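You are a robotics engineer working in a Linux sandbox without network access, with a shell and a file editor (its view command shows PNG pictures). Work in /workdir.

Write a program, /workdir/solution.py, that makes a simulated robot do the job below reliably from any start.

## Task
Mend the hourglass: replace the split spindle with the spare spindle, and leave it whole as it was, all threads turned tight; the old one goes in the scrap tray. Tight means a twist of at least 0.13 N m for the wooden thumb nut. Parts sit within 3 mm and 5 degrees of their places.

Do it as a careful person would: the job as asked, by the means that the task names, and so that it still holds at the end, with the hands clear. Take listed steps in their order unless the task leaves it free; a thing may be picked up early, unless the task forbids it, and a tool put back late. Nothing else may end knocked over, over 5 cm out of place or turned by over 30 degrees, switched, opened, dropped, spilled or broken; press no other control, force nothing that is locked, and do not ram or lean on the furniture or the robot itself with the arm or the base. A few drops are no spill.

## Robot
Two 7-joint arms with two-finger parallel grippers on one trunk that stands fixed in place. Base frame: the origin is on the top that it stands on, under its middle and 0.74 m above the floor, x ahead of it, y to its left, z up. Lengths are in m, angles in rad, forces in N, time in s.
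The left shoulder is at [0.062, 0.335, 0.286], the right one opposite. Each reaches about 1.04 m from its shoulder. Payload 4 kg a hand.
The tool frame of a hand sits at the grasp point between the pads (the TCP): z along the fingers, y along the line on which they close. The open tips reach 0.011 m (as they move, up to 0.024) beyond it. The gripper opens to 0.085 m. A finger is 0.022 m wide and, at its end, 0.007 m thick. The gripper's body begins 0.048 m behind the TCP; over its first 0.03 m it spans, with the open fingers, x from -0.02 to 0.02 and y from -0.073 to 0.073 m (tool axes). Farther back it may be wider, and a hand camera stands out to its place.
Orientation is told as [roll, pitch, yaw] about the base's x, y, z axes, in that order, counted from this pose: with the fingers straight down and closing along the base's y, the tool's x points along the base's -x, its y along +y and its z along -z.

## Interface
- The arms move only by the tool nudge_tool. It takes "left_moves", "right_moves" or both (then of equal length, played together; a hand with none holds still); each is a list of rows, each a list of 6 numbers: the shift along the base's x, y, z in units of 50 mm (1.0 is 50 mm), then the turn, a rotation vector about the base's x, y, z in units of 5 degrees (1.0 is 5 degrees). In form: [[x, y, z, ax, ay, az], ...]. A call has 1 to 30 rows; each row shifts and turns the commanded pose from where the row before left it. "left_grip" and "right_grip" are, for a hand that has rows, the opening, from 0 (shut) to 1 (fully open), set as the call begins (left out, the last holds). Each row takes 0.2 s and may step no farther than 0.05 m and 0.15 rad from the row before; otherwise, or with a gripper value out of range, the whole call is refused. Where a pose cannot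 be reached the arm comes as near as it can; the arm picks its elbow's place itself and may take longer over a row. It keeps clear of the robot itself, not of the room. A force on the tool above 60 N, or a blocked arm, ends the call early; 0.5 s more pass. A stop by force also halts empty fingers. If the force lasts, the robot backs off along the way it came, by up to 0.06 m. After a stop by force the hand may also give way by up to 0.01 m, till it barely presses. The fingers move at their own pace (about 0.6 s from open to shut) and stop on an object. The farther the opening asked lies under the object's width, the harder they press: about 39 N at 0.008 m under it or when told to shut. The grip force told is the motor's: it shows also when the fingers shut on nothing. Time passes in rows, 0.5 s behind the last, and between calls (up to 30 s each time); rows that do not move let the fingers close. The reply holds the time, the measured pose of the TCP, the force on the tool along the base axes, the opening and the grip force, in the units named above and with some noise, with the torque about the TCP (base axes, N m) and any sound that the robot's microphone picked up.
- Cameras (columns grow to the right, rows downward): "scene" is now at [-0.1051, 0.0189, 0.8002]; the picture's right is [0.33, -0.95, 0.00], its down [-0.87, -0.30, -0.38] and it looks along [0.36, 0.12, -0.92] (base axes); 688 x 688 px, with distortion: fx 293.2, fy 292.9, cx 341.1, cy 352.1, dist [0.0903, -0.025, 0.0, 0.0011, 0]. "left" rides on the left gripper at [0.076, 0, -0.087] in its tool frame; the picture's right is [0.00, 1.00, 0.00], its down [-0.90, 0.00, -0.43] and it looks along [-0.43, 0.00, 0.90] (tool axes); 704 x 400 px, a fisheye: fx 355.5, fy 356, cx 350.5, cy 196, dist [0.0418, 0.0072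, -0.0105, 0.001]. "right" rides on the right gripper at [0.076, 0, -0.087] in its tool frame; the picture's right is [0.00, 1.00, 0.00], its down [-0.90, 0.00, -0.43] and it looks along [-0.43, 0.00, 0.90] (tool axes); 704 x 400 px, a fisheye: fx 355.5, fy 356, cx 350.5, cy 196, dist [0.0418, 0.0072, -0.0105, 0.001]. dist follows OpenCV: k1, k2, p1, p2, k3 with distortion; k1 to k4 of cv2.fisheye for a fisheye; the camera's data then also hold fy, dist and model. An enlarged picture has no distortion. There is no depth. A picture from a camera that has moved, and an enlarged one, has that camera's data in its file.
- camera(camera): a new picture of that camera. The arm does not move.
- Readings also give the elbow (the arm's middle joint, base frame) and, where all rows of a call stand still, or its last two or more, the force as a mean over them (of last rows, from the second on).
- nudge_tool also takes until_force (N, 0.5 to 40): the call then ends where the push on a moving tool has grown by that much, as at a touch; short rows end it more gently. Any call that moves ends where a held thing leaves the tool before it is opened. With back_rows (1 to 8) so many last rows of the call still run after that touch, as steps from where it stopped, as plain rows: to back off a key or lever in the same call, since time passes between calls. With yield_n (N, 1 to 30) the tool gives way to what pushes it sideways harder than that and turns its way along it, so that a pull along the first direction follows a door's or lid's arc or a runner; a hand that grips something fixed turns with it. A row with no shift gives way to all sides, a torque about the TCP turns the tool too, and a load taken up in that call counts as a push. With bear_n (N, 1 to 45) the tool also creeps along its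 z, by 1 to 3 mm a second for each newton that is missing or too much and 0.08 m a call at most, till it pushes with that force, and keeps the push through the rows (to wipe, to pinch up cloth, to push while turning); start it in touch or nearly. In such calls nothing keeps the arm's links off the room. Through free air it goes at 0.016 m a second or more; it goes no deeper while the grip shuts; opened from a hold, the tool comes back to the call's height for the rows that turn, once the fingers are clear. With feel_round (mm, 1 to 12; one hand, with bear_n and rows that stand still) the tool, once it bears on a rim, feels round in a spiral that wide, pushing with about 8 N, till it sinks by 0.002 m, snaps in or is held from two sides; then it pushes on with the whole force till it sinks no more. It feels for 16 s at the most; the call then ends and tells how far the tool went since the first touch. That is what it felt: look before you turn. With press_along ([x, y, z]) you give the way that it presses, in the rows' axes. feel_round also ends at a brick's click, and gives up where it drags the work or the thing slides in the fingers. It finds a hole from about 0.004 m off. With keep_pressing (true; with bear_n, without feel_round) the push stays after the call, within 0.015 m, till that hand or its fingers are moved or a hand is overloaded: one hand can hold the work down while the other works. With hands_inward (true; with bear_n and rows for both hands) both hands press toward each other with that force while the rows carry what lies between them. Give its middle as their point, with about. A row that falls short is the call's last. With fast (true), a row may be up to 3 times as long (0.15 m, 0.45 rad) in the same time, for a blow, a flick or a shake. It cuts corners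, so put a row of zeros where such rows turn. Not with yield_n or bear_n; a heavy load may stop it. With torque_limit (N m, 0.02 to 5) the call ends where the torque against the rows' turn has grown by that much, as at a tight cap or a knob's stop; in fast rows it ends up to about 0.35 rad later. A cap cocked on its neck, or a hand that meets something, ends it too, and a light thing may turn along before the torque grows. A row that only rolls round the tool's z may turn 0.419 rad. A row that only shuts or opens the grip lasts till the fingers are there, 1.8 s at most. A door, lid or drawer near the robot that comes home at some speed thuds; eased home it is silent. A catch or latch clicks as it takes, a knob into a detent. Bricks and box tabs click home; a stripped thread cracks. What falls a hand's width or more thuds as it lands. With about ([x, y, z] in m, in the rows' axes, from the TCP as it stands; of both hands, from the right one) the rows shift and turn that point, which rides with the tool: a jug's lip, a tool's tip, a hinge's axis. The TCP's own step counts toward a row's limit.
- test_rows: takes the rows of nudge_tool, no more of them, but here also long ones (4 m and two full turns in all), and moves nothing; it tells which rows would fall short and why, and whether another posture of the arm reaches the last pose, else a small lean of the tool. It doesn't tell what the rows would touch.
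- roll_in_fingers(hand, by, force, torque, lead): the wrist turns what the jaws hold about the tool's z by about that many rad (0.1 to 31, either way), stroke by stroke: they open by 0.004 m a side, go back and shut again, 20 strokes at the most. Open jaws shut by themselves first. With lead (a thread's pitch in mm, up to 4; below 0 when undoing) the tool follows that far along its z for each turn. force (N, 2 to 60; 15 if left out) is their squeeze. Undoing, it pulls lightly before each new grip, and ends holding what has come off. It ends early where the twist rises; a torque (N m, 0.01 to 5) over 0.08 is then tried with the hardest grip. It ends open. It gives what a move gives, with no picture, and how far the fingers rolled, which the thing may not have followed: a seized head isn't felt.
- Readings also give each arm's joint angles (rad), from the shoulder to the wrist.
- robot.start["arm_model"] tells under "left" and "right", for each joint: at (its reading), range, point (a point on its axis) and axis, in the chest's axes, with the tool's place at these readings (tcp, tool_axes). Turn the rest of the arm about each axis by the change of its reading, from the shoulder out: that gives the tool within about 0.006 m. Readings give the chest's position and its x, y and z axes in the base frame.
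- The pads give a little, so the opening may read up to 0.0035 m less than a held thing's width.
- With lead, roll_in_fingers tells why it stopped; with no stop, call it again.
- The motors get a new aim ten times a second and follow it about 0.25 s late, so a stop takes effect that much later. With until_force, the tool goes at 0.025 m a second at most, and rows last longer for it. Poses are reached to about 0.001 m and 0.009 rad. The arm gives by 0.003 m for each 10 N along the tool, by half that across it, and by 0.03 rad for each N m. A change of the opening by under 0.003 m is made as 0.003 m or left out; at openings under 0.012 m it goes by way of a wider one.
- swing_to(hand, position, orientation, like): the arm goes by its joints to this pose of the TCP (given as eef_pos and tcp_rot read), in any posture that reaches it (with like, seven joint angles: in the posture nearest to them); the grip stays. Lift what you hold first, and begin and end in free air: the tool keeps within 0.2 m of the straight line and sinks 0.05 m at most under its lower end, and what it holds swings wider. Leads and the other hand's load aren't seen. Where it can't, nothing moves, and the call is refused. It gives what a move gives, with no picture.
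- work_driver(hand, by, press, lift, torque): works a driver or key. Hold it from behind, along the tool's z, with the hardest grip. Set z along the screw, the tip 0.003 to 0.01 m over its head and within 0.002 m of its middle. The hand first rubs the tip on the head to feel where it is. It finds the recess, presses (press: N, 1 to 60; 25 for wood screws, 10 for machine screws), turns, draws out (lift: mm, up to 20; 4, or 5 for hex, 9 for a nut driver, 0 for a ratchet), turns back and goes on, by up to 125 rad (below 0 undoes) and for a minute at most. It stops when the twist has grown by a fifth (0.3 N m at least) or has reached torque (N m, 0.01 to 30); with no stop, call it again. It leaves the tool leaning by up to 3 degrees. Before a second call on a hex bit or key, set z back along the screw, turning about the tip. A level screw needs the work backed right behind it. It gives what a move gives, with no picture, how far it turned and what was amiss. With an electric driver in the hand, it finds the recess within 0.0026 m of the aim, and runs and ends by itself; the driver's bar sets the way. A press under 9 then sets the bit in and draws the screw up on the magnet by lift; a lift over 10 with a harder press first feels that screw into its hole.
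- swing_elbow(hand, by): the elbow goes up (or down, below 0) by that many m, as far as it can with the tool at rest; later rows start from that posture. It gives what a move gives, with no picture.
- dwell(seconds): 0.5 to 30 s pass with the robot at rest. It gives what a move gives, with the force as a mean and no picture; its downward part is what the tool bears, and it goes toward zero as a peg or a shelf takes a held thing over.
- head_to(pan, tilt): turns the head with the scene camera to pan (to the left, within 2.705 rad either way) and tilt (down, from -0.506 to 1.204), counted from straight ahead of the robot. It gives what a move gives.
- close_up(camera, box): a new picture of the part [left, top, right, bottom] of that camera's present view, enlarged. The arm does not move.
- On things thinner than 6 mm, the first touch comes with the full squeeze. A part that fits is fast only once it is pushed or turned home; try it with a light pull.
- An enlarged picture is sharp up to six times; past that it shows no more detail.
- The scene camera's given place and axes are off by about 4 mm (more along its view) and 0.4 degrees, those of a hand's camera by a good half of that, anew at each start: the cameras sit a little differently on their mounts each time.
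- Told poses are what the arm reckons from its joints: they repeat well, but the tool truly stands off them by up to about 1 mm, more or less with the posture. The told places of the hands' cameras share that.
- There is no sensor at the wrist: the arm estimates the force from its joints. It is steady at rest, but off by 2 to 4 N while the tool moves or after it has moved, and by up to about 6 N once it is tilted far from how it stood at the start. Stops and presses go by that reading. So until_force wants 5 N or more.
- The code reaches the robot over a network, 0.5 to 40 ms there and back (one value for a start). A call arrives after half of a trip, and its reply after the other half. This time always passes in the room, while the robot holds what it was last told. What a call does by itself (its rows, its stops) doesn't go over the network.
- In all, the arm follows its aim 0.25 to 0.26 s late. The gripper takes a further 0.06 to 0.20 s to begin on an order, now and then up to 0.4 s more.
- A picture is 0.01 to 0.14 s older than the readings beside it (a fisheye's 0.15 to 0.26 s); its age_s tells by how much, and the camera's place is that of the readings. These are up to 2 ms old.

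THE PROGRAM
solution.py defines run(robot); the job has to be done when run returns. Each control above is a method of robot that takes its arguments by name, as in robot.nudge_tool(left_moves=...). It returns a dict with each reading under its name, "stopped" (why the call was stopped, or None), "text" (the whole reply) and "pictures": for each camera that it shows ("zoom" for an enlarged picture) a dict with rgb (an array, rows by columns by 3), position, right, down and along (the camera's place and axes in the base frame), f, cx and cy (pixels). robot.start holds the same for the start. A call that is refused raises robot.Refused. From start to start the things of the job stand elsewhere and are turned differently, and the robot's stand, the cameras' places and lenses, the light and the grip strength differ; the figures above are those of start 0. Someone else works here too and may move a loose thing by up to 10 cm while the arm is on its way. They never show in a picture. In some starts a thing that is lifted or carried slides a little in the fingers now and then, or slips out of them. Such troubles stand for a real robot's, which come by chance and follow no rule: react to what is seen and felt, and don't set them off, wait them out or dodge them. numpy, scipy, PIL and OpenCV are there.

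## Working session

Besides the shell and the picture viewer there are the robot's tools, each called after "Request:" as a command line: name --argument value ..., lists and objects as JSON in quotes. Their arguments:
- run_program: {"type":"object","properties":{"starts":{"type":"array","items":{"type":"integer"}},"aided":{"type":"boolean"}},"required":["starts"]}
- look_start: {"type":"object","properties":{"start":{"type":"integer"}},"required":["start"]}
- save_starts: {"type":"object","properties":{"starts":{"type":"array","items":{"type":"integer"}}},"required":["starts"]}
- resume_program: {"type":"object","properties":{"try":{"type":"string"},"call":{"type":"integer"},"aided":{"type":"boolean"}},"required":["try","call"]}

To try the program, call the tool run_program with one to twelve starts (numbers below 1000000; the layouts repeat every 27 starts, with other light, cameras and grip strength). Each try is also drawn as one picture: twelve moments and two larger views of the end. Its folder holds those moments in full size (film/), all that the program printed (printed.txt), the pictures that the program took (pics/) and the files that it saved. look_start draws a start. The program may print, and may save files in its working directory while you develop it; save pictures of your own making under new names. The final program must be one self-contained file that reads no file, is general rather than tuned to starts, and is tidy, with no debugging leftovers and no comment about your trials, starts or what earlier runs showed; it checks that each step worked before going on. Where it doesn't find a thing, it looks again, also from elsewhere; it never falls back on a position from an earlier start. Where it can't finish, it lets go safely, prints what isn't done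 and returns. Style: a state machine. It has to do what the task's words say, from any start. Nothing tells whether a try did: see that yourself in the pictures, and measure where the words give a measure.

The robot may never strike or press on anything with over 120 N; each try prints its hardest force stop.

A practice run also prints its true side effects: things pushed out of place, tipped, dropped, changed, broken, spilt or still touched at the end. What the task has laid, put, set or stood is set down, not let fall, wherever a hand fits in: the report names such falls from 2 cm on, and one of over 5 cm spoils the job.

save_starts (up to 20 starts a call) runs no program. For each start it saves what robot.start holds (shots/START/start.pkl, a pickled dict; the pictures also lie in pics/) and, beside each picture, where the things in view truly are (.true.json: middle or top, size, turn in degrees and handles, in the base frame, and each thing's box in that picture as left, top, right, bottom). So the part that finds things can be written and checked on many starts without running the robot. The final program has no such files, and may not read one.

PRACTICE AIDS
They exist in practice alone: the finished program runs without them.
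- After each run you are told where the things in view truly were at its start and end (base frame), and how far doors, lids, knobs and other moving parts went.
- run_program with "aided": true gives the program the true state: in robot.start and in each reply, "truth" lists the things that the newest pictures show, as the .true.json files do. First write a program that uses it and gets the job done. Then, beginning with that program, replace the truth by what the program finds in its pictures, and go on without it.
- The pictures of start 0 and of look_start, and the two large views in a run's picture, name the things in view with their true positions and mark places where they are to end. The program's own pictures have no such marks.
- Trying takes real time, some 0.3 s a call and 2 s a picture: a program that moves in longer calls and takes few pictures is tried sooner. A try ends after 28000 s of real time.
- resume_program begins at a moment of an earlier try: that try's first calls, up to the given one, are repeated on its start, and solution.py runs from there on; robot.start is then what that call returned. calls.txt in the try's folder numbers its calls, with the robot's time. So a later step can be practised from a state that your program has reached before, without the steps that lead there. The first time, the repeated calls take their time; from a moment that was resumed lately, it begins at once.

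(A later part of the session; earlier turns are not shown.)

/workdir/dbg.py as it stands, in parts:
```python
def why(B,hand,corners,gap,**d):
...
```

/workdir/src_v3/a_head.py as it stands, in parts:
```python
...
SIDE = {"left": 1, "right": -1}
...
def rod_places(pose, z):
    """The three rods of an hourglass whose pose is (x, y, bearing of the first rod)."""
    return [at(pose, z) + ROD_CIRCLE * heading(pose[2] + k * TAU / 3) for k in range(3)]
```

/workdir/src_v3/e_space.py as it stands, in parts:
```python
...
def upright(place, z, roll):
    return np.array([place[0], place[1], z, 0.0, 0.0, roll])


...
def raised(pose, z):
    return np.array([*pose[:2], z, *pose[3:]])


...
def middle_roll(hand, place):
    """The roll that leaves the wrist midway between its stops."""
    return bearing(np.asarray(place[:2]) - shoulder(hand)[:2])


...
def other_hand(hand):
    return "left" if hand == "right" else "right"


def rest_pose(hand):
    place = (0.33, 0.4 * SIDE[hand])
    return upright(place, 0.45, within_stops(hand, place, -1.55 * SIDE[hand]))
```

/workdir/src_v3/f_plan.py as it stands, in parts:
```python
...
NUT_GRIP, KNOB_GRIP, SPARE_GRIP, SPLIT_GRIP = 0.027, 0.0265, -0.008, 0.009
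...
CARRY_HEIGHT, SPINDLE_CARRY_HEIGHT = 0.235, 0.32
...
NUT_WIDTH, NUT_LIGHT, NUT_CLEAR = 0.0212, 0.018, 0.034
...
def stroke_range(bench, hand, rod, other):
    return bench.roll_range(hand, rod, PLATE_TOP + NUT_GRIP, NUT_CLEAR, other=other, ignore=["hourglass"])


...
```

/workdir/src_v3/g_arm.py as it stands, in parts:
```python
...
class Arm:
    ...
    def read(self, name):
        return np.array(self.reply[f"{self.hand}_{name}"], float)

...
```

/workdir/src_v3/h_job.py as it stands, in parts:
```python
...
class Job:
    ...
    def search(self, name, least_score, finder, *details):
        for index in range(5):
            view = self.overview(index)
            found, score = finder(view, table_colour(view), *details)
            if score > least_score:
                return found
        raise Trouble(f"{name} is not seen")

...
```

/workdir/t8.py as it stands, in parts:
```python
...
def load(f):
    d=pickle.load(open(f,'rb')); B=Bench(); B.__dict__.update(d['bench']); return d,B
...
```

```bash
cd /workdir; sed -n 331,620p src/h_job.py; cat t8.py t10.py dbg.py build.sh dev.py
```

```text
        """Turns the hourglass on its feet, by the knob."""
        arm, plan = self.choose(plan_turning, angle)
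        self.see_hourglass(arm, plan["grip"][5])
        arm.travel(upright(self.glass, LOOK_HEIGHT, plan["grip"][5]), KNOB_CLEAR)
        arm.pick(self.glass, plan["grip"][2], KNOB_WIDTH)
        arm.glide(moved(arm.aim, roll=plan["angle"]))
        self.place_hourglass(self.glass + [0, 0, plan["angle"]])
        arm.grip(KNOB_CLEAR)
        arm.reach(raised(arm.aim, LOOK_HEIGHT))
        self.see_hourglass(arm, arm.aim[5])

    def turn_back(self):
        if abs(wrap(self.home - self.glass[2])) > 0.06:
            self.turn_hourglass(wrap(self.home - self.glass[2]))
        else:
            self.tick_off()
        return self.next_state()

    # ---- taking apart

    def nut_work(self):
        """The free arm, a rod whose nut it is to turn, that rod's place and the ends of the wrist's stroke there."""
        arm, k = self.arms[other_hand(self.hold["hand"])], min(self.hold["nuts"] & self.nuts_to_turn())
        rod = rod_places(self.glass, PLATE_TOP)[k]
        return arm, k, rod, *stroke_range(self.bench, arm.hand, rod, self.other_arm(arm).aim)

    def unscrew(self):
        arm, k, rod, low, high = self.nut_work()
        plan = plan_parking(self.bench, arm.hand, upright(rod, LOOK_HEIGHT, high), 0.024, NUT_GRIP, NUT_LOAD,
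                            self.other_arm(arm).aim)
        if plan is None:
            raise Trouble("there is no place for the nut")
        arm.travel(upright(rod, LOOK_HEIGHT, low), NUT_CLEAR)
        arm.pick(self.see_nut(arm, rod), PLATE_TOP + NUT_GRIP, NUT_WIDTH)
        seat = arm.aim
        for turns in np.arange(1, 60) * (high - low) / TAU:
            risen = moved(seat, min(turns, THREAD_TURNS) * THREAD_PITCH * UP)
            arm.twist(moved(risen, roll=high - low), SHUT)
            arm.check_grip(NUT_WIDTH)
            if turns > THREAD_TURNS + 0.8:
                if arm.pull_up(0.014, 0.002):
                    break
                arm.glide(moved(risen, roll=high - low))
            if turns > 2 * THREAD_TURNS:
                raise Trouble("the nut does not come off")
            arm.twist(risen, NUT_CLEAR)
        arm.way_back = [*plan["route"][1:], plan["end"]]
        self.place_nut(k, plan["end"])
        self.tick_off()
        arm.set_down()
        arm.reach(raised(arm.aim, NUT_LOOK_HEIGHT))
        self.place_nut(k, self.see_nut(arm, at(self.parked[k], 0.0)))
        return self.next_state()

    def lift_top(self):
        arm, plan = self.choose(plan_lifting)
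        grip, place = plan["grip"], plan["end"]
        self.see_hourglass(arm, grip[5])
        arm.travel(upright(self.glass, LOOK_HEIGHT, grip[5]), KNOB_CLEAR)
        arm.pick(self.glass, grip[2], KNOB_WIDTH)
        if not arm.pull_up(0.03, 0.002):
            arm.glide(raised(arm.aim, grip[2]), step=0.003)
            raise Trouble("the top sticks")
        arm.check_grip(KNOB_WIDTH)
        arm.way_back = [*plan["route"][1:], place]
        self.place_top(np.array([*place[:2], self.glass[2] + place[5] - grip[5]]))
        self.place_hourglass(self.glass)
        self.tick_off()
        arm.set_down()
        arm.reach(raised(arm.aim, TOP_LOOK_HEIGHT))
        return self.next_state()

    def see_split(self):
        """Which rod bears the grey, split spindle."""
        arm = min(self.arms.values(), key=lambda arm: np.linalg.norm(arm.aim[:2] - self.glass[:2]))
        self.other_arm(arm).rest()
        for aside in (0, 1.0, -1.0, 2.0):
            view = self.see_hourglass(arm, middle_roll(arm.hand, self.glass) + aside)
            k, margin = find_split(view, arm.grey, self.glass)
            if margin > 0.12:
                return k
        raise Trouble("no spindle looks split")

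    def pull_split(self):
        if self.split is None:
            self.split = self.see_split()
        arm, plan = self.choose(plan_pulling, self.split, self.tray)
        self.see_hourglass(arm, plan["grip"][5])
        rod = rod_places(self.glass, 0)[self.split]
        arm.travel(upright(rod, LOOK_HEIGHT, plan["grip"][5]), SPINDLE_CLEAR)
        arm.pick(rod, plan["grip"][2], SPINDLE_WIDTH, SPINDLE_LIGHT)
        if not arm.pull_up(SPINDLE_CARRY_HEIGHT - arm.aim[2], 0.005):
            arm.glide(raised(arm.aim, plan["grip"][2]), step=0.005, force=8)
            raise Trouble("the split spindle sticks")
        arm.check_grip(SPINDLE_WIDTH)
        self.tick_off()
        return self.next_state()

    def scrap(self):
        arm = min(self.arms.values(), key=lambda arm: np.linalg.norm(arm.aim[:2] - self.tray[:2]) - arm.is_holding())
        if arm.is_holding():
            plan = plan_laying(self.bench, arm.hand, arm.aim, self.tray)
            if plan is None:
                raise Trouble("there is no way to the tray")
            arm.reach(*plan["route"], plan["descent"][0])
            planned = self.tray
            self.see_tray(arm)
            shift = at(self.tray - planned, 0)
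            if np.linalg.norm(shift) > 0.012 or abs(wrap(self.tray[2] - planned[2], TAU / 2)) > 0.15:
                return State.SCRAP
            self.lay_down(arm, plan, shift)
        outlook, _ = self.bench.grip_at(arm.hand, over_tray(arm.hand, self.tray), TRAY_LOOK_HEIGHT, OPEN, arm.aim[5],
                                        other=self.other_arm(arm).aim)
        arm.travel(outlook, OPEN)
        if tray_filling(self.see_tray(arm), arm.grey, self.tray) < 0.05:
            raise Trouble("the split spindle is not in the tray")
        self.tick_off()
        return self.next_state()

    @staticmethod
    def lay_down(arm, plan, shift):
        arm.reach(*[moved(pose, shift) for pose in plan["descent"]])
        for pose in plan["laying"]:
            arm.follow(between(arm.aim, moved(pose, shift), 0.004, 0.03))
        arm.grip(SPINDLE_CLEAR)
        arm.glide(raised(arm.aim, 0.16))

    # ---- putting together

    @staticmethod
    def slip_on(arm, length, depth, sight, roll=None):
        """Lowers a held part till the rod is this deep in it; after a miss it looks again and tries a little aside.

        length is how far the part reaches beyond the TCP. sight(length) tells the place to aim for, which is also
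        returned, and, in the tool frame, the part's point that belongs there.
        """
        for aside in ((0, 0), (0, 0), (0.0015, 0), (-0.0015, 0), (0, 0.0015), (0, -0.0015)):
            arm.reach(raised(arm.aim, ROD_TOP + length + 0.037))
            target, tip = sight(length)
            arm.line_up(target, ROD_TOP + length + 0.005, tip + [*aside, 0], roll)
            arm.feel_down(ROD_TOP + length - depth - 0.005)
            if arm.point()[2] < ROD_TOP + length - depth:
                return target
            length = max(length, arm.point()[2] - ROD_TOP)
        raise Trouble("the part does not go on")

    def fit_spare(self):
        arm, plan = self.choose(plan_fetching, self.split, self.spare)
        arm.travel(raised(plan["grip"], SPARE_TOP + 0.045), NUT_CLEAR)
        self.spare = self.see_spare(arm)
        arm.pick(self.spare, plan["grip"][2], SPINDLE_WIDTH)
        arm.carry(plan["route"])
        rod = self.slip_on(arm, SPINDLE_LENGTH + SPARE_GRIP, 0.008,
                           lambda length: self.see_part_and_rod(arm, SPINDLE_FOOT, length, self.split))
        if arm.glide(upright(rod, plan["seat"][2] + 0.016, arm.aim[5]), step=0.005, force=10) \
                or not arm.feel_down(plan["seat"][2] - 0.009):
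            raise Trouble("the spare does not go down to the base")
        arm.way_back = None
        self.bench.remove("spare")
        self.bench.put("block", self.spare, 0.04, 0.02)
        self.tick_off()
        arm.grip(SPINDLE_CLEAR)
        arm.glide(raised(arm.aim, LOOK_HEIGHT), step=0.015)
        return self.next_state()

    def fit_top(self):
        arm, plan = self.choose(plan_capping, self.top)
        self.see_hourglass(arm, plan["seat"][5])
        arm.travel(raised(plan["grip"], TOP_LOOK_HEIGHT), OPEN)
        self.place_top(self.see_lying_top(arm))
        arm.grip(KNOB_CLEAR)
        arm.pick(self.top, plan["grip"][2], KNOB_WIDTH)
        tip = arm.in_fingers(at(self.top, 0.0))
        roll = plan["seat"][5] + wrap(arm.pose()[5] + self.glass[2] - self.top[2] - plan["seat"][5], TAU / 3)
        arm.carry([*plan["route"][:-1], upright(self.glass, CARRY_HEIGHT, roll)])
        self.slip_on(arm, PLATE_THICKNESS + KNOB_GRIP, 0.012, lambda length: (self.glass, tip), roll)
        if not arm.feel_down(plan["seat"][2] - 0.009) or arm.point()[2] > plan["seat"][2] + 0.008:
            raise Trouble("the top does not go down on the spindles")
        arm.way_back = self.top = None
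        self.bench.remove("top")
        self.place_hourglass(self.glass)
        self.tick_off()
        arm.grip(KNOB_CLEAR)
        arm.reach(raised(arm.aim, LOOK_HEIGHT))
        self.see_hourglass(arm, arm.aim[5])
        return self.next_state()

    def set_nut(self):
        k = min(self.parked)
        arm, plan = self.choose(plan_setting, k, self.parked[k])
        arm.travel(raised(plan["grip"], NUT_LOOK_HEIGHT), NUT_CLEAR)
        self.place_nut(k, self.see_nut(arm, at(self.parked[k], 0.0)))
        arm.pick(self.parked[k], NUT_GRIP, NUT_WIDTH)
        arm.carry(plan["route"])
        self.slip_on(arm, NUT_GRIP, 0.002, lambda length: self.see_part_and_rod(arm, NUT, length, k))
        arm.way_back = None
        self.bench.remove(f"nut {k}")
        del self.parked[k]
        self.slack[k] = THREAD_TURNS
        self.tick_off()
        arm.grip(NUT_CLEAR)
        arm.reach(raised(arm.aim, LOOK_HEIGHT))
        self.see_nut(arm, rod_places(self.glass, self.nuts_on()[k])[k])
        return self.next_state()

    def screw_on(self):
        arm, k, rod, low, high = self.nut_work()
        arm.travel(upright(rod, LOOK_HEIGHT, high), NUT_CLEAR)
        foot = self.see_nut(arm, at(rod, self.nuts_on()[k]))
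        arm.line_up(foot, foot[2] + NUT_GRIP)
        seat, free_turns = raised(arm.aim, PLATE_TOP + NUT_GRIP), self.slack[k] - LAST_TURNS
        strokes = int(np.ceil(free_turns * TAU / (high - low) - 0.01))
        for _ in range(strokes):
            self.slack[k] -= free_turns / strokes
            sunk = moved(seat, self.slack[k] * THREAD_PITCH * UP)
            arm.twist(moved(sunk, roll=-free_turns * TAU / strokes), NUT_LIGHT)
            arm.check_grip(NUT_WIDTH)
            arm.twist(sunk, NUT_CLEAR)
        self.tighten(arm, seat, min(high - low, 4.5))
        del self.slack[k]
        self.tick_off()
        arm.grip(NUT_CLEAR)
        arm.reach(raised(arm.aim, LOOK_HEIGHT))
        return self.next_state()

    def tighten(self, arm, seat, angle):
        """Turns the nut on till the twist rises to the tightening torque, and tries it once more in a new grip."""
        for _ in range(int(THREAD_TURNS * TAU / angle) + 2):
            arm.reply = self.robot.roll_in_fingers(hand=arm.hand, by=angle, torque=TIGHT_TORQUE,
                                                   lead=THREAD_PITCH * 1000)
            arm.aim = arm.pose()
            arm.twist(upright(arm.aim, seat[2], seat[5]), NUT_CLEAR)
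            arm.grip(SHUT)
            arm.check_grip(NUT_WIDTH)
            if arm.follow(between(arm.aim, moved(arm.aim, roll=-0.8), 1.0, 0.04), torque=TIGHT_TORQUE):
                return
            arm.twist(moved(arm.aim, roll=0.8), NUT_CLEAR)
        raise Trouble("the nut does not get tight")

    def inspect(self):
        """Checks that the top and the three nuts sit at their heights."""
        arm = min(self.arms.values(), key=lambda arm: np.linalg.norm(arm.aim[:2] - self.glass[:2]))
        self.other_arm(arm).rest()
        view = self.see_hourglass(arm, arm.aim[5])
        heights, shares = fit_heights(view, self.glass)
        loose = {k for k in range(3) if heights[k] > 0.0025 or shares[k] < 0.3}
        if loose:
            self.slack = dict.fromkeys(loose, LAST_TURNS)
            self.todo[:0] = [State.SCREW_ON] * len(loose) + [State.TURN_BACK]
            raise Trouble("a nut does not sit down on the top")
        arm.rest()
        self.tick_off()
        print("The hourglass is mended.")
        return State.DONE

    # ---- when a step fails

    def recover(self):
        """Puts back what is carried and takes both hands away, so that the table can be looked at anew."""
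        for arm in self.arms.values():
            if self.hold and self.hold["hand"] == arm.hand:
                continue
            arm.follow([arm.aim])
            if arm.way_back and arm.is_holding():
                arm.set_down()
            elif arm.is_holding() and self.todo[0] is not State.SCRAP:
                arm.grip(arm.gap() + 0.014)
            arm.way_back = None
            arm.rise()
        if self.hold:
            self.let_go()
        return State.SURVEY

    def give_up(self):
        print("Not done: " + "; ".join(step.value for step in self.todo) + ".")
        self.recover()
        for arm in self.arms.values():
            if arm.is_holding():
                for spot in self.bench.spots(0.07, arm.aim)[:40]:
                    plan = plan_laying(self.bench, arm.hand, arm.aim, np.array([*spot, 0.0]))
                    if plan:
                        arm.reach(*plan["route"])
                        self.lay_down(arm, plan, -0.003 * UP)
                        break
            arm.rest()
        return State.DONE


def run(robot):
    Job(robot).run()
import glob,sys,pickle
exec(''.join(open(f).read() for f in sorted(glob.glob('src/[a-f]_*.py'))))
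from ld import *
exec(open('dbg.py').read())
def load(f):
    d=pickle.load(open(f,'rb')); B=Bench(); B.__dict__.update(d['bench']); return d,B
def draw(B,v,extra=()):
    im=np.clip(B.chart.lay(v,0.0),0,255).astype(np.uint8); im[B.bare<=0]//=2; im=cv2.resize(im,None,fx=3,fy=3)
    px=lambda p:tuple(int(x) for x in ((np.array(p[:2])-B.chart.origin)/B.chart.step*3)[::-1])
    for n,(c,r,lo,hi) in B.prisms.items():
        if len(c)==1: cv2.circle(im,px(c[0]),int(r/B.chart.step*3),(255,255,0),1)
        else: cv2.polylines(im,[np.array([px(p) for p in c])],True,(255,255,0),1)
    for p,col in extra: cv2.circle(im,px(p),3,col,-1)
    return im[::-1,::-1]
if __name__=='__main__':
    d,B=load('/tmp/mock/23/ck047_UNSCREW.pkl'); J=d['job']; h=other_hand(J['hold']['hand']); other=J['hold']['path'][-1]; print(J['hold'],J['parked'])
    k=min(J['hold']['nuts']-set(J['parked'])); rod=rod_places(J['glass'],0)[k]; lo,hi=stroke_range(B,h,rod,other); start=upright(rod,LOOK_HEIGHT,hi); print(lo,hi,middle_roll(h,rod))
    ex=[(other,(0,0,255)),(other[:3]-.3*tool_axes(other)[:,2],(0,0,255))]
    import collections; C=collections.Counter()
    for spot in B.spots(.026,start):
        end,room=B.grip_at(h,spot,NUT_GRIP,KNOB_CLEAR,start[5],other=other); ex.append((spot,(0,255,0) if room>.006 else (255,0,0)))
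        if room>.006: p=carry_path(start,end,CARRY_HEIGHT); C[why(B,h,p[1:3],KNOB_WIDTH,other=other,load=NUT_LOAD)[:18]]+=1
    print(C); save('pics/a.png',[draw(B,View(layouts()[23]['zoom']),ex)],1)
exec(open('t8.py').read().split("if __name__")[0])
for L in sys.argv[1:]:
    f=sorted(glob.glob(f'/tmp/mock/{L}/ck*PULL_SPLIT.pkl'))[0]
    d,B=load(f); J=d['job']; tray=J['tray']; print(f,J['glass'].round(3),tray.round(3),rod_places(J['glass'],0)[0].round(3))
    for h in SIDE:
        G=spindle_grips(B,h,J['glass'],0,SPINDLE_TOP+SPLIT_GRIP); print(h,len(G))
        if not G: continue
        det=dict(other=rest_pose(other_hand(h)),ignore=['tray'])
        for toward in tray[2]+np.array([0,np.pi]):
          for side in (0,np.pi):
            roll=within_stops(h,tray,toward+side); lean=.44; laying=lay_path(tray,toward,lean,roll); de=[upright(tray,TRAY_LOOK_HEIGHT,roll),raised(laying[0],.2),moved(laying[0],.012*UP)]
            print('  ',round(toward,1),round(roll,1),why(B,h,laying,SPINDLE_CLEAR,**det),'|',why(B,h,de[:1],SPINDLE_WIDTH,load=SPINDLE_LOAD,**det),'|',why(B,h,de[1:],SPINDLE_WIDTH,load=SPINDLE_LOAD,**det),'|',why(B,h,[raised(de[0],.32)],SPINDLE_WIDTH,**det))
def why(B,hand,corners,gap,**d):
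    poses=along(corners); j,_=posture(hand,poses)
    bad=np.flatnonzero(~((j>LOWEST_JOINTS)&(j<HIGHEST_JOINTS)).all(0))
    if len(bad): return 'J%s %s %s'%(bad+1,j.min(0)[bad].round(2),j.max(0)[bad].round(2))
    P=B.prisms; r={}
    dd={k:v for k,v in d.items() if k!='other'}
    for n in P:
        B.prisms={n:P[n]}; r[n]=B.gaps(hand,poses,gap,**dd).min()
    B.prisms={}; r['other']=B.gaps(hand,poses,gap,**d).min(); B.prisms=P
    n=min(r,key=r.get); return '%s %.3f'%(n,r[n])
def bench_for(s):
    v=View(s['zoom']); g=table_colour(v); T={t['name']:t for t in s['truth']}
    glass=np.array([*T['hourglass base']['centre'][:2],np.radians(T['hourglass base']['yaw']-90)])
    tray,_=find_tray(v,g,(0.12,0),0.38); spare,_=find_spare(v,g,(0.12,0),0.36,0.002)
    B=Bench(); B.bare=find_bare_table(v,g,B.chart)
    for i,h in enumerate(find_printed_sheets(v,g)): B.put_sheet(f'sheet {i}',h,glass)
    B.put('tray',rectangle(tray,*TRAY_SIZE[:2]),0,.03); B.put('spare',spare,.008,SPARE_TOP); B.put('spare block',spare,.04,.02)
    B.put_hourglass(glass,True)
    return B,glass,tray,spare
#!/bin/bash
# build.sh final | dev [checkpoint]      (MID=1: extra survey before fit_spare)
cd /workdir
cat src/*.py > solution.py
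if [ "$1" = dev ]; then cat dev.py >> solution.py; echo "RESUME='$2'; MIDSURVEY=${MID:-0}" >> solution.py; fi
python3 -m py_compile solution.py && wc -l solution.py


# ================================================================ development only
import pickle as _pk, time as _tm, traceback as _tb
MOST_TROUBLES=6
class Logged:
    def __init__(s, r):
        s.r=r; s.start=r.start; s.Refused=r.Refused; s.n=0; s.truth=r.start.get('truth') or []; s.f=open('log.txt','a'); s.pics=[]; s.tag=''; s.t=r.start['time_s']; s.job=None; s.prev={}
    def note(s,*a): print(*a,file=s.f,flush=True)
    def changes(s):
        o=[]; cnt={}
        for t in s.truth:
            i=cnt[t['name']]=cnt.get(t['name'],0)+1; key=(t['name'],i)
            v=(tuple(t.get('centre',t.get('top'))),t['yaw'],t.get('tilt'))
            if s.prev.get(key)!=v and t['name']!='hourglass leaflet':
                nm=t['name'].replace('hourglass ','').replace('wooden thumb ','').replace(' spindle','')
                o.append('%s%d(%s y%d t%s)'%(nm,i,','.join('%d'%round(x*1000) for x in v[0]),v[1],v[2]))
            s.prev[key]=v
        return ' '.join(o)
    def __getattr__(s,name):
        fn=getattr(s.r,name)
        def call(**k):
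            try: r=fn(**k)
            except s.Refused as e: s.note(s.n,name,'REFUSED',e); s.n+=1; raise
            s.n+=1
            if r.get('truth'): s.truth=r['truth']
            h=k.get('hand') or ('left' if 'left_moves' in k else 'right' if 'right_moves' in k else None)
            s.t=r.get('time_s',s.t); o=f"{s.n} t{s.t:.0f} {name[:5]}"
            if h and h+'_eef_pos' in r:
                o+=f" {h[0]} n{len(k.get(h+'_moves',[]))} {np.round(np.array(r[h+'_eef_pos'])*1000,1).tolist()} r{np.round(np.degrees(r[h+'_tcp_rot']),1).tolist()} F{r[h+'_ft_force']} Tz{r[h+'_wrist_torque'][2]} g{r[h+'_finger_gap']*1000:.1f}/{r[h+'_gripper_force']:.0f} J3 {r[h+'_joint angles'][2]:.1f}"
                o+=''.join(f' {a}={b}' for a,b in k.items() if a in('until_force','torque_limit'))
            ex=[l for l in r['text'].split('\n') if l and not l.startswith(('left','right','chest','head ','time','truth'))] if name not in('camera','close_up') else []
            s.note(o,('STOP '+r['stopped']) if r.get('stopped') else '',str(ex)[:300] if ex else '','|',s.changes())
            if name=='close_up':
                a=s.job.arms.get(k['camera']); p=r['pictures']['zoom']
                s.pics.append(dict(n=s.n,tag=s.tag,cam=k['camera'],pic={**{q:v for q,v in p.items() if q!='rgb'},'png':cv2.imencode('.png',p['rgb'])[1]},truth=s.truth,glass=None if s.job.glass is None else s.job.glass.copy(),parked=dict(s.job.parked),top=s.job.top,spare=s.job.spare,tray=s.job.tray,
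                    **({} if a is None else dict(mount=a.mount.copy(),grey=a.grey,place=a.point(),rot=a.read('tcp_rot'),gap=a.gap()))))
                _pk.dump(s.pics[-1],open('shot%03d.pkl'%s.n,'wb')); s.pics.pop()
            return r
        return call
def _fmt(r):
    if isinstance(r,tuple): return ' '.join(_fmt(x) for x in r)
    return str(np.round(np.array(r,float)*1000,1).tolist()) if isinstance(r,np.ndarray) else '' if isinstance(r,View) else str(r)
_L=[None]
def _traced(name):
    fn=getattr(Job,name); static=isinstance(Job.__dict__[name],staticmethod)
    def f(*a,**k):
        L=_L[0]; old=L.tag; L.tag=name
        try: r=fn(*a,**k)
        finally: L.tag=old
        L.note(f'  > {name}',_fmt(r),_fmt(L.job.glass) if name in('see_hourglass','calibrate_camera') else _fmt(L.job.tray) if name=='see_tray' else ''); return r
    setattr(Job,name,staticmethod(f) if static else f)
def _scored(name):
    fn=globals()[name]
    def f(*a,**k):
        r=fn(*a,**k); v=r[-1] if isinstance(r,tuple) else r
        if not _deep[0]: _L[0].note('    ~',name,np.round(v,2),_fmt(r[0]) if name.startswith(('find','fit_h')) else '')
        return r
    def g(*a,**k):
        _deep[0]+=1
        try: return f2(*a,**k)
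        finally: _deep[0]-=1
    f2=fn
    fn=g
    globals()[name]=f
_deep=[0]
for _n in 'find_hourglass find_tray find_spare find_split find_lying_top find_lying_nut tray_filling match_outlines fit_outlines fit_mount fit_heights'.split(): _scored(_n)
_lu=Arm.line_up
def _line_up(self,target,z,tip=(0,0,0),roll=None):
    _lu(self,target,z,tip,roll); self.robot.note('  > line_up miss',np.round((self.point(tip)[:2]-target[:2])*1000,2),'tip',np.round(np.array(tip)*1000,1),'aim off',np.round((self.point()-self.aim[:3])*1000,1))
Arm.line_up=_line_up
def _dump(job,state):
    d={k:v for k,v in job.__dict__.items() if k not in('robot','arms','bench','overviews')}
    d['todo']=[t.name for t in job.todo]
    _pk.dump(dict(job=d,bench={k:v for k,v in job.bench.__dict__.items() if k!='chart'},state=state.name,n=job.robot.n,
        arms={h:{k:v for k,v in a.__dict__.items() if k not in('robot','reply')} for h,a in job.arms.items()}),open('ck%03d_%s.pkl'%(job.robot.n,state.name),'wb'))
def _staged(name):
    fn=getattr(Job,name)
    def f(self):
        if name=='fit_spare' and MIDSURVEY and not self.__dict__.get('mid'): self.mid=True; return State.SURVEY
        self.robot.note('==',name,self.robot.n,'t%.0f'%self.robot.t); self.robot.tag=name
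        if name not in ('survey','calibrate'): _dump(self,State[name.upper()])
        try: return fn(self)
        except Exception as e:
            self.robot.note('!!',name,e if isinstance(e,Trouble) else _tb.format_exc()); raise
    setattr(Job,name,f)
def run(robot):
    if not _L[0]:
        for n in dir(Job):
            if n.startswith(('see_','calibrate_')): _traced(n)
        for st in State:
            if hasattr(Job,st.name.lower()): _staged(st.name.lower())
    L=_L[0]=Logged(robot); job=L.job=Job(L); t0=_tm.time(); state=State.SURVEY
    if RESUME:
        d=_pk.load(open(RESUME,'rb')); job.__dict__.update(d['job']); job.todo=[State[t] for t in job.todo]; job.bench.__dict__.update(d['bench']); L.n=d['n']; state=State[d['state']]
        first=_pk.load(open(RESUME.rsplit('/',1)[0]+'/lens.pkl','rb')); L.start={**robot.start,'pictures':first}
        for h,a in job.arms.items(): a.__dict__.update(d['arms'][h])
    _pk.dump({h:L.start['pictures'][h] for h in SIDE},open('lens.pkl','wb'))
    job.run(state)
    print('end t%.0f w%.0f n%d'%(L.t,_tm.time()-t0,L.n))
```

```bash
cd /workdir; export OMP_NUM_THREADS=1; ls runs/018_start97/ | grep ck | tail; cat > t11.py <<'E'
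exec(open('t8.py').read().split("if __name__")[0])
d,B=load(sys.argv[1]); J=d['job']; print(J['glass'],J['parked'],J['spare'],J['tray'])
k=min(J['parked']); spot=J['parked'][k]
for h in SIDE:
    det=dict(other=rest_pose(other_hand(h)),ignore=[f'nut {k}'])
    print(h, stroke_range(B,h,rod_places(J['glass'],0)[k],det['other']))
    for roll in middle_roll(h,spot)+np.linspace(-2.5,2.5,15):
        g=upright(spot,NUT_GRIP,roll); print('  ',round(roll,2),why(B,h,[raised(g,CARRY_HEIGHT),g],NUT_CLEAR,**det))
E
python3 t11.py runs/018_start97/ck302_SET_NUT.pkl; grep -n '!!\|==' runs/018_start97/log.txt | tail -30
```

```text
ck307_SET_NUT.pkl
ck312_RECOVER.pkl
ck312_SET_NUT.pkl
ck317_RECOVER.pkl
ck317_SET_NUT.pkl
ck322_RECOVER.pkl
ck322_SET_NUT.pkl
ck327_GIVE_UP.pkl
ck327_RECOVER.pkl
ck327_SET_NUT.pkl
[ 0.19440026 -0.01844065 -0.4479699 ] {1: array([0.23537094, 0.11186877]), 2: array([ 0.03293314, -0.10112048]), 0: array([ 0.20147765, -0.13408713])} [ 0.09997397 -0.13960448] [0.091  0.2065 0.    ]
left (np.float64(-3.7738503454886505), np.float64(1.526149654511349))
   -3.77 hourglass top -0.009
   -3.42 hourglass top -0.007
   -3.06 hourglass top -0.010
   -2.7 hourglass top -0.006
   -2.35 hourglass top -0.001
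   -1.99 hourglass top -0.001
   -1.63 hourglass top -0.001
   -1.27 hourglass top -0.001
   -0.92 hourglass top -0.001
   -0.56 hourglass top -0.001
   -0.2 hourglass top -0.008
   0.15 hourglass top -0.010
   0.51 hourglass top -0.005
   0.87 hourglass top -0.018
   1.23 hourglass top -0.035
right (np.float64(-1.6247621485656343), np.float64(3.6752378514343658))
   -1.55 J[4 6] [2.18 0.1 ] [2.52 1.03]
   -1.2 J[4 6] [2.18 0.1 ] [2.52 1.03]
   -0.84 J[4 6] [2.18 0.1 ] [2.52 1.03]
   -0.48 J[4 6] [2.18 0.1 ] [2.52 1.03]
   -0.13 J[4 6] [2.18 0.1 ] [2.52 1.03]
   0.23 J[4 6] [2.18 0.1 ] [2.52 1.03]
   0.59 J[4 6] [2.18 0.1 ] [2.52 1.03]
   0.95 J[4 6] [2.18 0.1 ] [2.52 1.03]
   1.3 J[4 6] [2.18 0.1 ] [2.52 1.03]
   1.66 J[4 6] [2.18 0.1 ] [2.52 1.03]
   2.02 J[4 6] [2.18 0.1 ] [2.52 1.03]
   2.37 J[4 6] [2.18 0.1 ] [2.52 1.03]
   2.73 J[4 6] [2.18 0.1 ] [2.52 1.03]
   3.09 J[4 6] [2.18 0.1 ] [2.52 1.03]
   3.45 J[4 6] [2.18 0.1 ] [2.52 1.03]
286:== fit_spare 223 t746
321:== fit_top 249 t808
370:== set_nut 284 t864
385:!! set_nut the nut is not where it was
386:== recover 295 t876
390:== survey 298 t880
400:== set_nut 302 t888
401:!! set_nut neither hand has room for it
402:== recover 302 t888
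405:== survey 304 t890
414:== set_nut 307 t891
415:!! set_nut neither hand has room for it
416:== recover 307 t891
419:== survey 309 t893
428:== set_nut 312 t894
429:!! set_nut neither hand has room for it
430:== recover 312 t894
433:== survey 314 t897
442:== set_nut 317 t898
443:!! set_nut neither hand has room for it
444:== recover 317 t898
447:== survey 319 t900
456:== set_nut 322 t901
457:!! set_nut neither hand has room for it
458:== recover 322 t901
461:== survey 324 t904
470:== set_nut 327 t905
471:!! set_nut neither hand has room for it
472:== give_up 327 t905
473:== recover 327 t905
```

```bash
cd /workdir; cat nuts.py lg.sh; for s in 87 84 107; do echo "--- $s"; python3 - <<E
import re
st=''
for l in open('runs/018_start$s/log.txt'):
    if l.startswith('=='): st=l.split()[1]
    m=re.search(r'base1\(([^)]*)\)',l)
    if m: print(st,l.split()[0],l.split()[2],m.group(1),end=' ; ')
E
echo; done | cut -c1-3500
```

```text
import sys,re
# per call: tool yaw,z, grip, nut nearest the tool (z, yaw rel. base), base
run,a,b=sys.argv[1],int(sys.argv[2]),int(sys.argv[3]); st={}
for l in open(f'runs/{run}/log.txt'):
    m=re.match(r'(\d+) t\d+ (\w+)',l)
    if not m: continue
    n=int(m.group(1)); ch=False
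    for nm,x,y,z,yaw,t in re.findall(r'(\w+)\((-?\d+),(-?\d+),(-?\d+) y(-?\d+) t(\w+)\)',l): st[nm]=(int(x),int(y),int(z),int(yaw),t)
    p=re.search(r' n(\d+) \[(.*?)\] r\[(.*?)\] F\[(.*?)\] Tz(\S+) g(\S+)',l)
    if a<=n<=b and p:
        P=eval(p.group(2)); g=float(p.group(6).split('/')[0])
        if g>26 and len(sys.argv)<5: continue
        nut=min((v for k,v in st.items() if k.startswith('nut')),key=lambda v:(v[0]-P[0])**2+(v[1]-P[1])**2)
        s=re.search(r'STOP stopped in row (\d+)',l)
        print(n,'xyz',*P,'r%.0f'%eval(p.group(3))[2],'Fz',eval(p.group(4))[2],'Tz',p.group(5),'g',p.group(6),'S'+s.group(1) if s else '','| nut',*nut[:3],'rel',(nut[3]-st['base1'][3]+180)%360-180,'t'+nut[4],'| base',*st['base1'][:2],st['base1'][3],'t'+st['base1'][4],'top',st['top1'][2],re.findall(r"\['.*'\]",l)or'')
#!/bin/bash
# lg.sh run_dir first last [width]
awk -v a=$2 -v b=$3 '{ if ($1 ~ /^[0-9]+$/) n=$1; if (n>=a && n<=b) print }' runs/$1/log.txt | grep -v " close  " | sed -E 's/ nudge / /; s/J3 -?0\.[0-3] //; s/  +/ /g; s/, /,/g; s/sand glass1\([^)]*\) ?//; s/STOP stopped in row ([0-9]+) \([a-z ]+\): the (force|torque)[^|]*/STOP\1 \2 /; s/ t[0-9]+ / /; s/scrap tray1\([^)]*\) ?//; s/until_force/uf/; s/torque_limit/tl/; s/ \| $//; s/r\[-?0\.[0-3],-?0\.[0-3],/r[/' | cut -c1-${4:-200}
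--- 87
survey 1 swing 205,-220,86 y45 t0 ; unscrew 54 nudge 206,-219,86 y44 t0 ; unscrew 55 nudge 206,-220,86 y44 t0 ; unscrew 56 nudge 206,-219,86 y44 t0 ; unscrew 57 nudge 206,-220,86 y44 t0 ; unscrew 58 nudge 206,-219,86 y44 t0 ; unscrew 72 nudge 206,-219,86 y43 t0 ; unscrew 89 nudge 207,-219,86 y43 t0 ; unscrew 90 nudge 206,-220,86 y43 t0 ; unscrew 91 nudge 206,-219,86 y43 t0 ; unscrew 92 nudge 206,-220,86 y43 t0 ; unscrew 93 nudge 206,-219,86 y43 t0 ; unscrew 94 nudge 207,-219,86 y43 t0 ; unscrew 95 nudge 206,-219,86 y43 t0 ; unscrew 96 nudge 207,-219,86 y43 t0 ; unscrew 97 nudge 206,-219,86 y43 t0 ; unscrew 100 nudge 207,-220,86 y43 t0 ; unscrew 101 nudge 207,-219,86 y43 t0 ; unscrew 102 nudge 206,-220,86 y43 t0 ; unscrew 103 nudge 206,-219,86 y43 t0 ; unscrew 105 nudge 207,-219,86 y43 t0 ; unscrew 106 nudge 206,-220,86 y43 t0 ; unscrew 107 nudge 207,-219,86 y43 t0 ; unscrew 108 nudge 206,-220,86 y43 t0 ; unscrew 109 nudge 207,-219,86 y43 t0 ; unscrew 110 nudge 206,-220,86 y43 t0 ; unscrew 111 nudge 207,-219,86 y43 t0 ; unscrew 112 nudge 206,-220,86 y43 t0 ; unscrew 113 nudge 207,-219,86 y43 t0 ; unscrew 114 nudge 207,-220,86 y43 t0 ; unscrew 115 nudge 207,-219,86 y43 t0 ; unscrew 116 nudge 207,-220,86 y43 t0 ; unscrew 117 nudge 207,-219,86 y43 t0 ; unscrew 118 nudge 207,-220,86 y43 t0 ; unscrew 119 nudge 207,-219,86 y43 t0 ; unscrew 120 nudge 207,-220,86 y43 t0 ; unscrew 121 nudge 207,-219,86 y43 t0 ; unscrew 122 nudge 206,-219,86 y43 t0 ; unscrew 123 nudge 207,-219,86 y43 t0 ; unscrew 124 nudge 206,-219,86 y43 t0 ; unscrew 125 nudge 207,-219,86 y43 t0 ; unscrew 126 nudge 206,-220,86 y43 t0 ; unscrew 127 nudge 207,-219,86 y43 t0 ; unscrew 128 nudge 206,-220,86 y43 t0 ; unscrew 129 nudge 207,-219,86 y43 t0 ; steady 154 nudge 206,-218,86 y162 t0 ; unscrew 180 nudge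 206,-218,86 y161 t0 ; unscrew 184 nudge 206,-217,86 y161 t0 ; fit_spare 284 nudge 207,-216,86 y160 t0 ; fit_top 313 nudge 207,-216,86 y159 t0 ; set_nut 365 nudge 206,-216,86 y159 t0 ; screw_on 410 nudge 208,-215,86 y158 t0 ; screw_on 412 nudge 207,-215,86 y158 t0 ; screw_on 413 nudge 208,-215,86 y158 t0 ; screw_on 414 nudge 207,-215,86 y158 t0 ; screw_on 415 nudge 208,-215,86 y158 t0 ; screw_on 416 nudge 207,-215,86 y158 t0 ; screw_on 418 nudge 208,-215,86 y158 t0 ; screw_on 420 nudge 207,-215,86 y158 t0 ; screw_on 421 nudge 208,-215,86 y158 t0 ; screw_on 422 nudge 207,-215,86 y158 t0 ; screw_on 423 nudge 208,-215,86 y158 t0 ; screw_on 424 roll_ 208,-215,86 y157 t0 ; screw_on 427 nudge 208,-214,86 y156 t0 ; screw_on 431 swing 208,-215,86 y156 t0 ; screw_on 438 nudge 209,-214,86 y155 t0 ; screw_on 439 nudge 209,-215,86 y155 t0 ; screw_on 454 nudge 209,-214,86 y155 t0 ; screw_on 456 nudge 210,-215,86 y155 t0 ; screw_on 457 nudge 209,-215,86 y155 t0 ; screw_on 458 nudge 210,-215,86 y155 t0 ; screw_on 459 nudge 209,-215,86 y155 t0 ; screw_on 468 roll_ 210,-214,86 y155 t0 ; screw_on 470 nudge 209,-214,86 y155 t0 ; screw_on 471 nudge 210,-214,86 y154 t0 ; screw_on 473 roll_ 211,-213,86 y153 t0 ; screw_on 476 nudge 212,-213,86 y151 t0 ; screw_on 477 nudge 212,-213,86 y150 t0 ; steady 494 nudge 215,-212,86 y31 t0 ; steady 509 nudge 215,-212,86 y32 t0 ; screw_on 522 nudge 215,-211,86 y32 t0 ; screw_on 523 nudge 216,-212,86 y32 t0 ; screw_on 524 nudge 215,-211,86 y32 t0 ; screw_on 525 nudge 216,-212,86 y32 t0 ; screw_on 526 nudge 215,-211,86 y32 t0 ; screw_on 527 nudge 216,-212,86 y32 t0 ; screw_on 528 nudge 215,-211,86 y32 t0 ; screw_on 529 nudge 216,-212,86 y32 t0 ; screw_on 530 nudge 
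--- 84
survey 1 swing 177,-8,86 y-122 t0 ; steady 45 nudge 178,-7,86 y-83 t0 ; unscrew 104 nudge 179,-8,86 y-83 t0 ; unscrew 105 nudge 179,-8,86 y-82 t0 ; unscrew 106 nudge 178,-8,86 y-83 t0 ; unscrew 107 nudge 179,-8,86 y-82 t0 ; unscrew 108 nudge 178,-8,86 y-83 t0 ; unscrew 109 nudge 179,-8,86 y-82 t0 ; unscrew 110 nudge 178,-8,86 y-82 t0 ; unscrew 111 nudge 179,-8,86 y-82 t0 ; unscrew 112 nudge 178,-8,86 y-82 t0 ; unscrew 113 nudge 179,-7,86 y-82 t0 ; unscrew 114 nudge 179,-8,86 y-82 t0 ; steady 142 nudge 181,-7,86 y37 t0 ; steady 143 nudge 181,-6,86 y37 t0 ; unscrew 168 nudge 180,-6,86 y37 t0 ; unscrew 169 nudge 180,-6,86 y36 t0 ; unscrew 170 nudge 181,-6,86 y36 t0 ; unscrew 172 nudge 181,-6,86 y37 t0 ; unscrew 173 nudge 181,-6,86 y36 t0 ; unscrew 174 nudge 181,-6,86 y37 t0 ; unscrew 176 nudge 181,-6,86 y36 t0 ; pull_split 227 nudge 182,-6,86 y37 t0 ; fit_spare 272 nudge 182,-6,86 y38 t0 ; set_nut 331 nudge 182,-5,86 y38 t0 ; set_nut 332 nudge 181,-5,86 y38 t0 ; set_nut 353 nudge 182,-6,86 y37 t0 ; set_nut 376 nudge 183,-5,86 y37 t0 ; steady 391 nudge 182,-5,86 y38 t0 ; screw_on 400 nudge 181,-5,86 y37 t0 ; screw_on 404 nudge 182,-5,86 y37 t0 ; screw_on 414 roll_ 181,-5,86 y36 t0 ; screw_on 415 nudge 181,-5,86 y35 t0 ; screw_on 428 nudge 181,-4,86 y35 t0 ; screw_on 429 nudge 181,-5,86 y35 t0 ; screw_on 430 nudge 181,-4,86 y35 t0 ; screw_on 442 roll_ 180,-4,86 y34 t0 ; screw_on 444 nudge 181,-4,86 y34 t0 ; screw_on 447 nudge 181,-4,86 y33 t0 ; steady 462 nudge 183,-3,86 y153 t0 ; steady 479 nudge 184,-3,86 y153 t0 ; steady 480 nudge 186,-4,86 y172 t0 ; steady 481 nudge 185,-3,86 y173 t0 ; screw_on 508 nudge 184,-3,86 y173 t0 ; screw_on 509 nudge 185,-3,86 y173 t0 ; turn_back 538 nudge 187,-3,86 y-122 t0 ; 
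--- 107
survey 1 swing 150,-106,86 y101 t0 ; steady 44 nudge 150,-105,86 y102 t0 ; unscrew 46 swing 150,-105,86 y101 t0 ; unscrew 54 nudge 149,-105,86 y101 t0 ; unscrew 55 nudge 150,-105,86 y101 t0 ; unscrew 57 nudge 149,-104,86 y100 t0 ; unscrew 58 nudge 149,-104,86 y101 t0 ; unscrew 60 nudge 149,-104,86 y100 t0 ; unscrew 88 nudge 149,-104,86 y99 t0 ; unscrew 92 nudge 149,-103,86 y99 t0 ; unscrew 96 nudge 150,-103,86 y99 t0 ; unscrew 97 nudge 149,-103,86 y99 t0 ; unscrew 98 nudge 150,-103,86 y99 t0 ; unscrew 99 nudge 149,-103,86 y99 t0 ; unscrew 100 nudge 150,-103,86 y99 t0 ; unscrew 101 nudge 149,-103,86 y99 t0 ; unscrew 102 nudge 150,-103,86 y99 t0 ; unscrew 103 nudge 149,-103,86 y98 t0 ; unscrew 104 nudge 150,-103,86 y99 t0 ; unscrew 105 nudge 149,-103,86 y98 t0 ; steady 129 nudge 152,-103,86 y-144 t0 ; steady 144 nudge 152,-102,86 y-144 t0 ; unscrew 166 nudge 152,-101,86 y-145 t0 ; unscrew 168 nudge 151,-102,86 y-144 t0 ; pull_split 214 nudge 151,-101,86 y-144 t0 ; fit_spare 258 nudge 151,-101,86 y-145 t0 ; fit_spare 259 nudge 151,-101,86 y-146 t0 ; fit_top 287 nudge 151,-100,86 y-145 t0 ; set_nut 314 nudge 150,-100,86 y-145 t0 ; set_nut 336 nudge 150,-101,86 y-145 t0 ; set_nut 358 nudge 151,-101,86 y-144 t0 ; set_nut 359 nudge 152,-101,86 y-144 t0 ; set_nut 368 nudge 153,-100,86 y-144 t0 ; screw_on 392 nudge 152,-100,86 y-145 t0 ; screw_on 393 nudge 152,-99,86 y-145 t0 ; screw_on 406 roll_ 152,-98,86 y-147 t0 ; screw_on 408 nudge 154,-98,86 y-147 t0 ; screw_on 409 nudge 154,-99,86 y-148 t1 ; screw_on 410 nudge 154,-98,86 y-148 t0 ; screw_on 437 nudge 154,-97,86 y-149 t0 ; let_go 440 nudge 154,-98,86 y-149 t0 ; steady 454 nudge 154,-97,86 y-149 t0 ; steady 455 nudge 156,-97,86 y91 t0 ; steady 470 nudge 156,-96,86 y92 t0 ; screw_on 472 swing 156,-97,86 y92 t0 ; screw_on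 484 nudge 156,-96,86 y92 t0 ; screw_on 485 nudge 156,-97,86 y92 t0 ; screw_on 490 nudge 156,-96,86 y92 t0 ; screw_on 492 nudge 156,-97,86 y92 t0 ; screw_on 496 roll_ 156,-96,86 y92 t0 ; screw_on 497 nudge 156,-97,86 y92 t0 ; screw_on 498 nudge 156,-96,86 y92 t0 ; turn_back 516 nudge 157,-96,86 y92 t1 ; turn_back 517 nudge 158,-96,86 y101 t0 ; turn_back 518 nudge 158,-95,86 y101 t0 ; 
```

```bash
cd /workdir; ls runs/018_start87 | grep -v 'ck\|shot'; ls runs/018_start87/film; ls runs | tail -20; python3 nuts.py 018_start87 405 432 all | cut -c1-260
```

```text
calls.txt
film
film.png
lens.pkl
log.txt
pics
printed.txt
solution.py
00_0s.png
01_51s.png
02_103s.png
03_162s.png
04_244s.png
05_345s.png
06_543s.png
07_762s.png
08_995s.png
09_1166s.png
10_1371s.png
11_1601s.png
016_start77
016_start78
016_start79
016_start80
017_start57
017_start72
017_start76
017_start79
018_start101
018_start102
018_start103
018_start104
018_start105
018_start107
018_start84
018_start85
018_start87
018_start93
018_start97
018_start99
405 xyz 223.5 -172.1 224.3 r-100 Fz -2.5 Tz 0.27 g 33.7/0  | nut 223 -172 178 rel -144 t0 | base 206 -216 159 t0 top 163 
406 xyz 223.5 -172.1 224.6 r-100 Fz -2.5 Tz 0.28 g 33.7/0  | nut 223 -172 178 rel -144 t0 | base 206 -216 159 t0 top 163 
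408 xyz 223.7 -172.5 198.6 r-100 Fz -3.6 Tz 0.25 g 33.7/0  | nut 223 -172 178 rel -144 t0 | base 206 -216 159 t0 top 163 
409 xyz 223.9 -172.6 193.8 r-100 Fz -3.0 Tz 0.11 g 33.7/0  | nut 223 -172 178 rel -144 t0 | base 206 -216 159 t0 top 163 
410 xyz 224.2 -172.0 193.4 r-28 Fz -2.1 Tz -0.06 g 21.6/20  | nut 225 -172 177 rel -68 t0 | base 208 -215 158 t0 top 163 
411 xyz 223.5 -172.1 193.1 r-100 Fz -4.0 Tz 0.24 g 34.3/0  | nut 226 -171 177 rel -68 t0 | base 208 -215 158 t0 top 163 
412 xyz 224.0 -172.4 192.9 r-28 Fz -3.9 Tz 0.13 g 20.7/18  | nut 225 -172 177 rel 11 t0 | base 207 -215 158 t0 top 163 
413 xyz 223.5 -172.3 192.5 r-100 Fz -3.2 Tz 0.03 g 34.0/0  | nut 226 -171 176 rel 11 t0 | base 208 -215 158 t0 top 163 
414 xyz 224.5 -172.1 192.5 r-28 Fz 0.0 Tz 0.25 g 21.3/20  | nut 225 -172 176 rel 84 t0 | base 207 -215 158 t0 top 163 
415 xyz 223.7 -172.7 192.0 r-100 Fz -3.1 Tz -0.07 g 34.0/0  | nut 225 -171 176 rel 83 t0 | base 208 -215 158 t0 top 163 
416 xyz 224.2 -172.2 191.7 r-28 Fz -3.2 Tz 0.18 g 20.7/20  | nut 224 -172 175 rel 156 t0 | base 207 -215 158 t0 top 163 
417 xyz 223.2 -172.2 191.7 r-100 Fz -2.0 Tz -0.08 g 34.0/0  | nut 225 -171 175 rel 156 t0 | base 207 -215 158 t0 top 163 
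418 xyz 224.3 -172.0 191.6 r-28 Fz -0.1 Tz 0.31 g 21.3/20  | nut 225 -172 175 rel -132 t0 | base 208 -215 158 t0 top 163 
419 xyz 224.0 -172.5 191.1 r-100 Fz -3.5 Tz 0.17 g 34.0/0  | nut 225 -171 175 rel -132 t0 | base 208 -215 158 t0 top 163 
420 xyz 224.6 -172.4 190.8 r-28 Fz -2.4 Tz 0.13 g 21.3/18  | nut 225 -172 174 rel -60 t0 | base 207 -215 158 t0 top 163 
421 xyz 223.8 -172.2 190.1 r-100 Fz -3.1 Tz 0.12 g 34.0/0  | nut 225 -171 174 rel -60 t0 | base 208 -215 158 t0 top 163 
422 xyz 224.3 -172.3 190.0 r-28 Fz -3.5 Tz 0.29 g 20.7/20  | nut 225 -172 174 rel 12 t0 | base 207 -215 158 t0 top 163 
423 xyz 223.7 -172.3 189.9 r-100 Fz -3.9 Tz 0.25 g 34.0/0  | nut 225 -171 173 rel 12 t0 | base 208 -215 158 t0 top 163 
424 xyz 226.7 -171.9 189.5 r144 Fz -5.0 Tz 0.02 g 32.0/0  | nut 227 -172 173 rel -161 t0 | base 208 -215 157 t0 top 163 ["['fingers rolled: 2.985', 'strokes: 3', 'stopped: the twist at the wrist rose to the torque asked for']"]
425 xyz 226.1 -172.0 189.2 r-100 Fz -3.5 Tz 0.16 g 35.2/0  | nut 227 -172 173 rel -161 t0 | base 208 -215 157 t0 top 163 
426 xyz 226.1 -171.9 189.2 r-100 Fz -2.6 Tz 0.15 g 21.3/42  | nut 227 -172 173 rel -161 t0 | base 208 -215 157 t0 top 163 
427 xyz 227.0 -171.7 189.2 r-102 Fz -5.1 Tz 0.16 g 21.3/42 S3 | nut 228 -172 173 rel -164 t0 | base 208 -214 156 t0 top 163 ["['stopped in row 3 (left hand): the torque grew by the amount asked; the commanded pose is now the measured one']"]
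428 xyz 226.9 -171.7 189.2 r-102 Fz -5.3 Tz 0.22 g 34.0/0  | nut 228 -172 173 rel -164 t0 | base 208 -214 156 t0 top 163 
429 xyz 226.7 -171.8 225.6 r-102 Fz -3.6 Tz 0.09 g 34.0/0  | nut 228 -172 173 rel -164 t0 | base 208 -214 156 t0 top 163 
430 xyz 226.5 -171.8 350.8 r-102 Fz -3.3 Tz 0.05 g 34.0/0  | nut 228 -172 173 rel -164 t0 | base 208 -214 156 t0 top 163 
431 xyz 160.4 -224.4 350.5 r-108 Fz -3.8 Tz 0.06 g 34.0/0  | nut 161 -219 178 rel 18 t0 | base 208 -215 156 t0 top 163 
432 xyz 160.8 -223.8 225.2 r-108 Fz -1.6 Tz 0.05 g 34.0/0  | nut 161 -219 178 rel 18 t0 | base 208 -215 156 t0 top 163 
```

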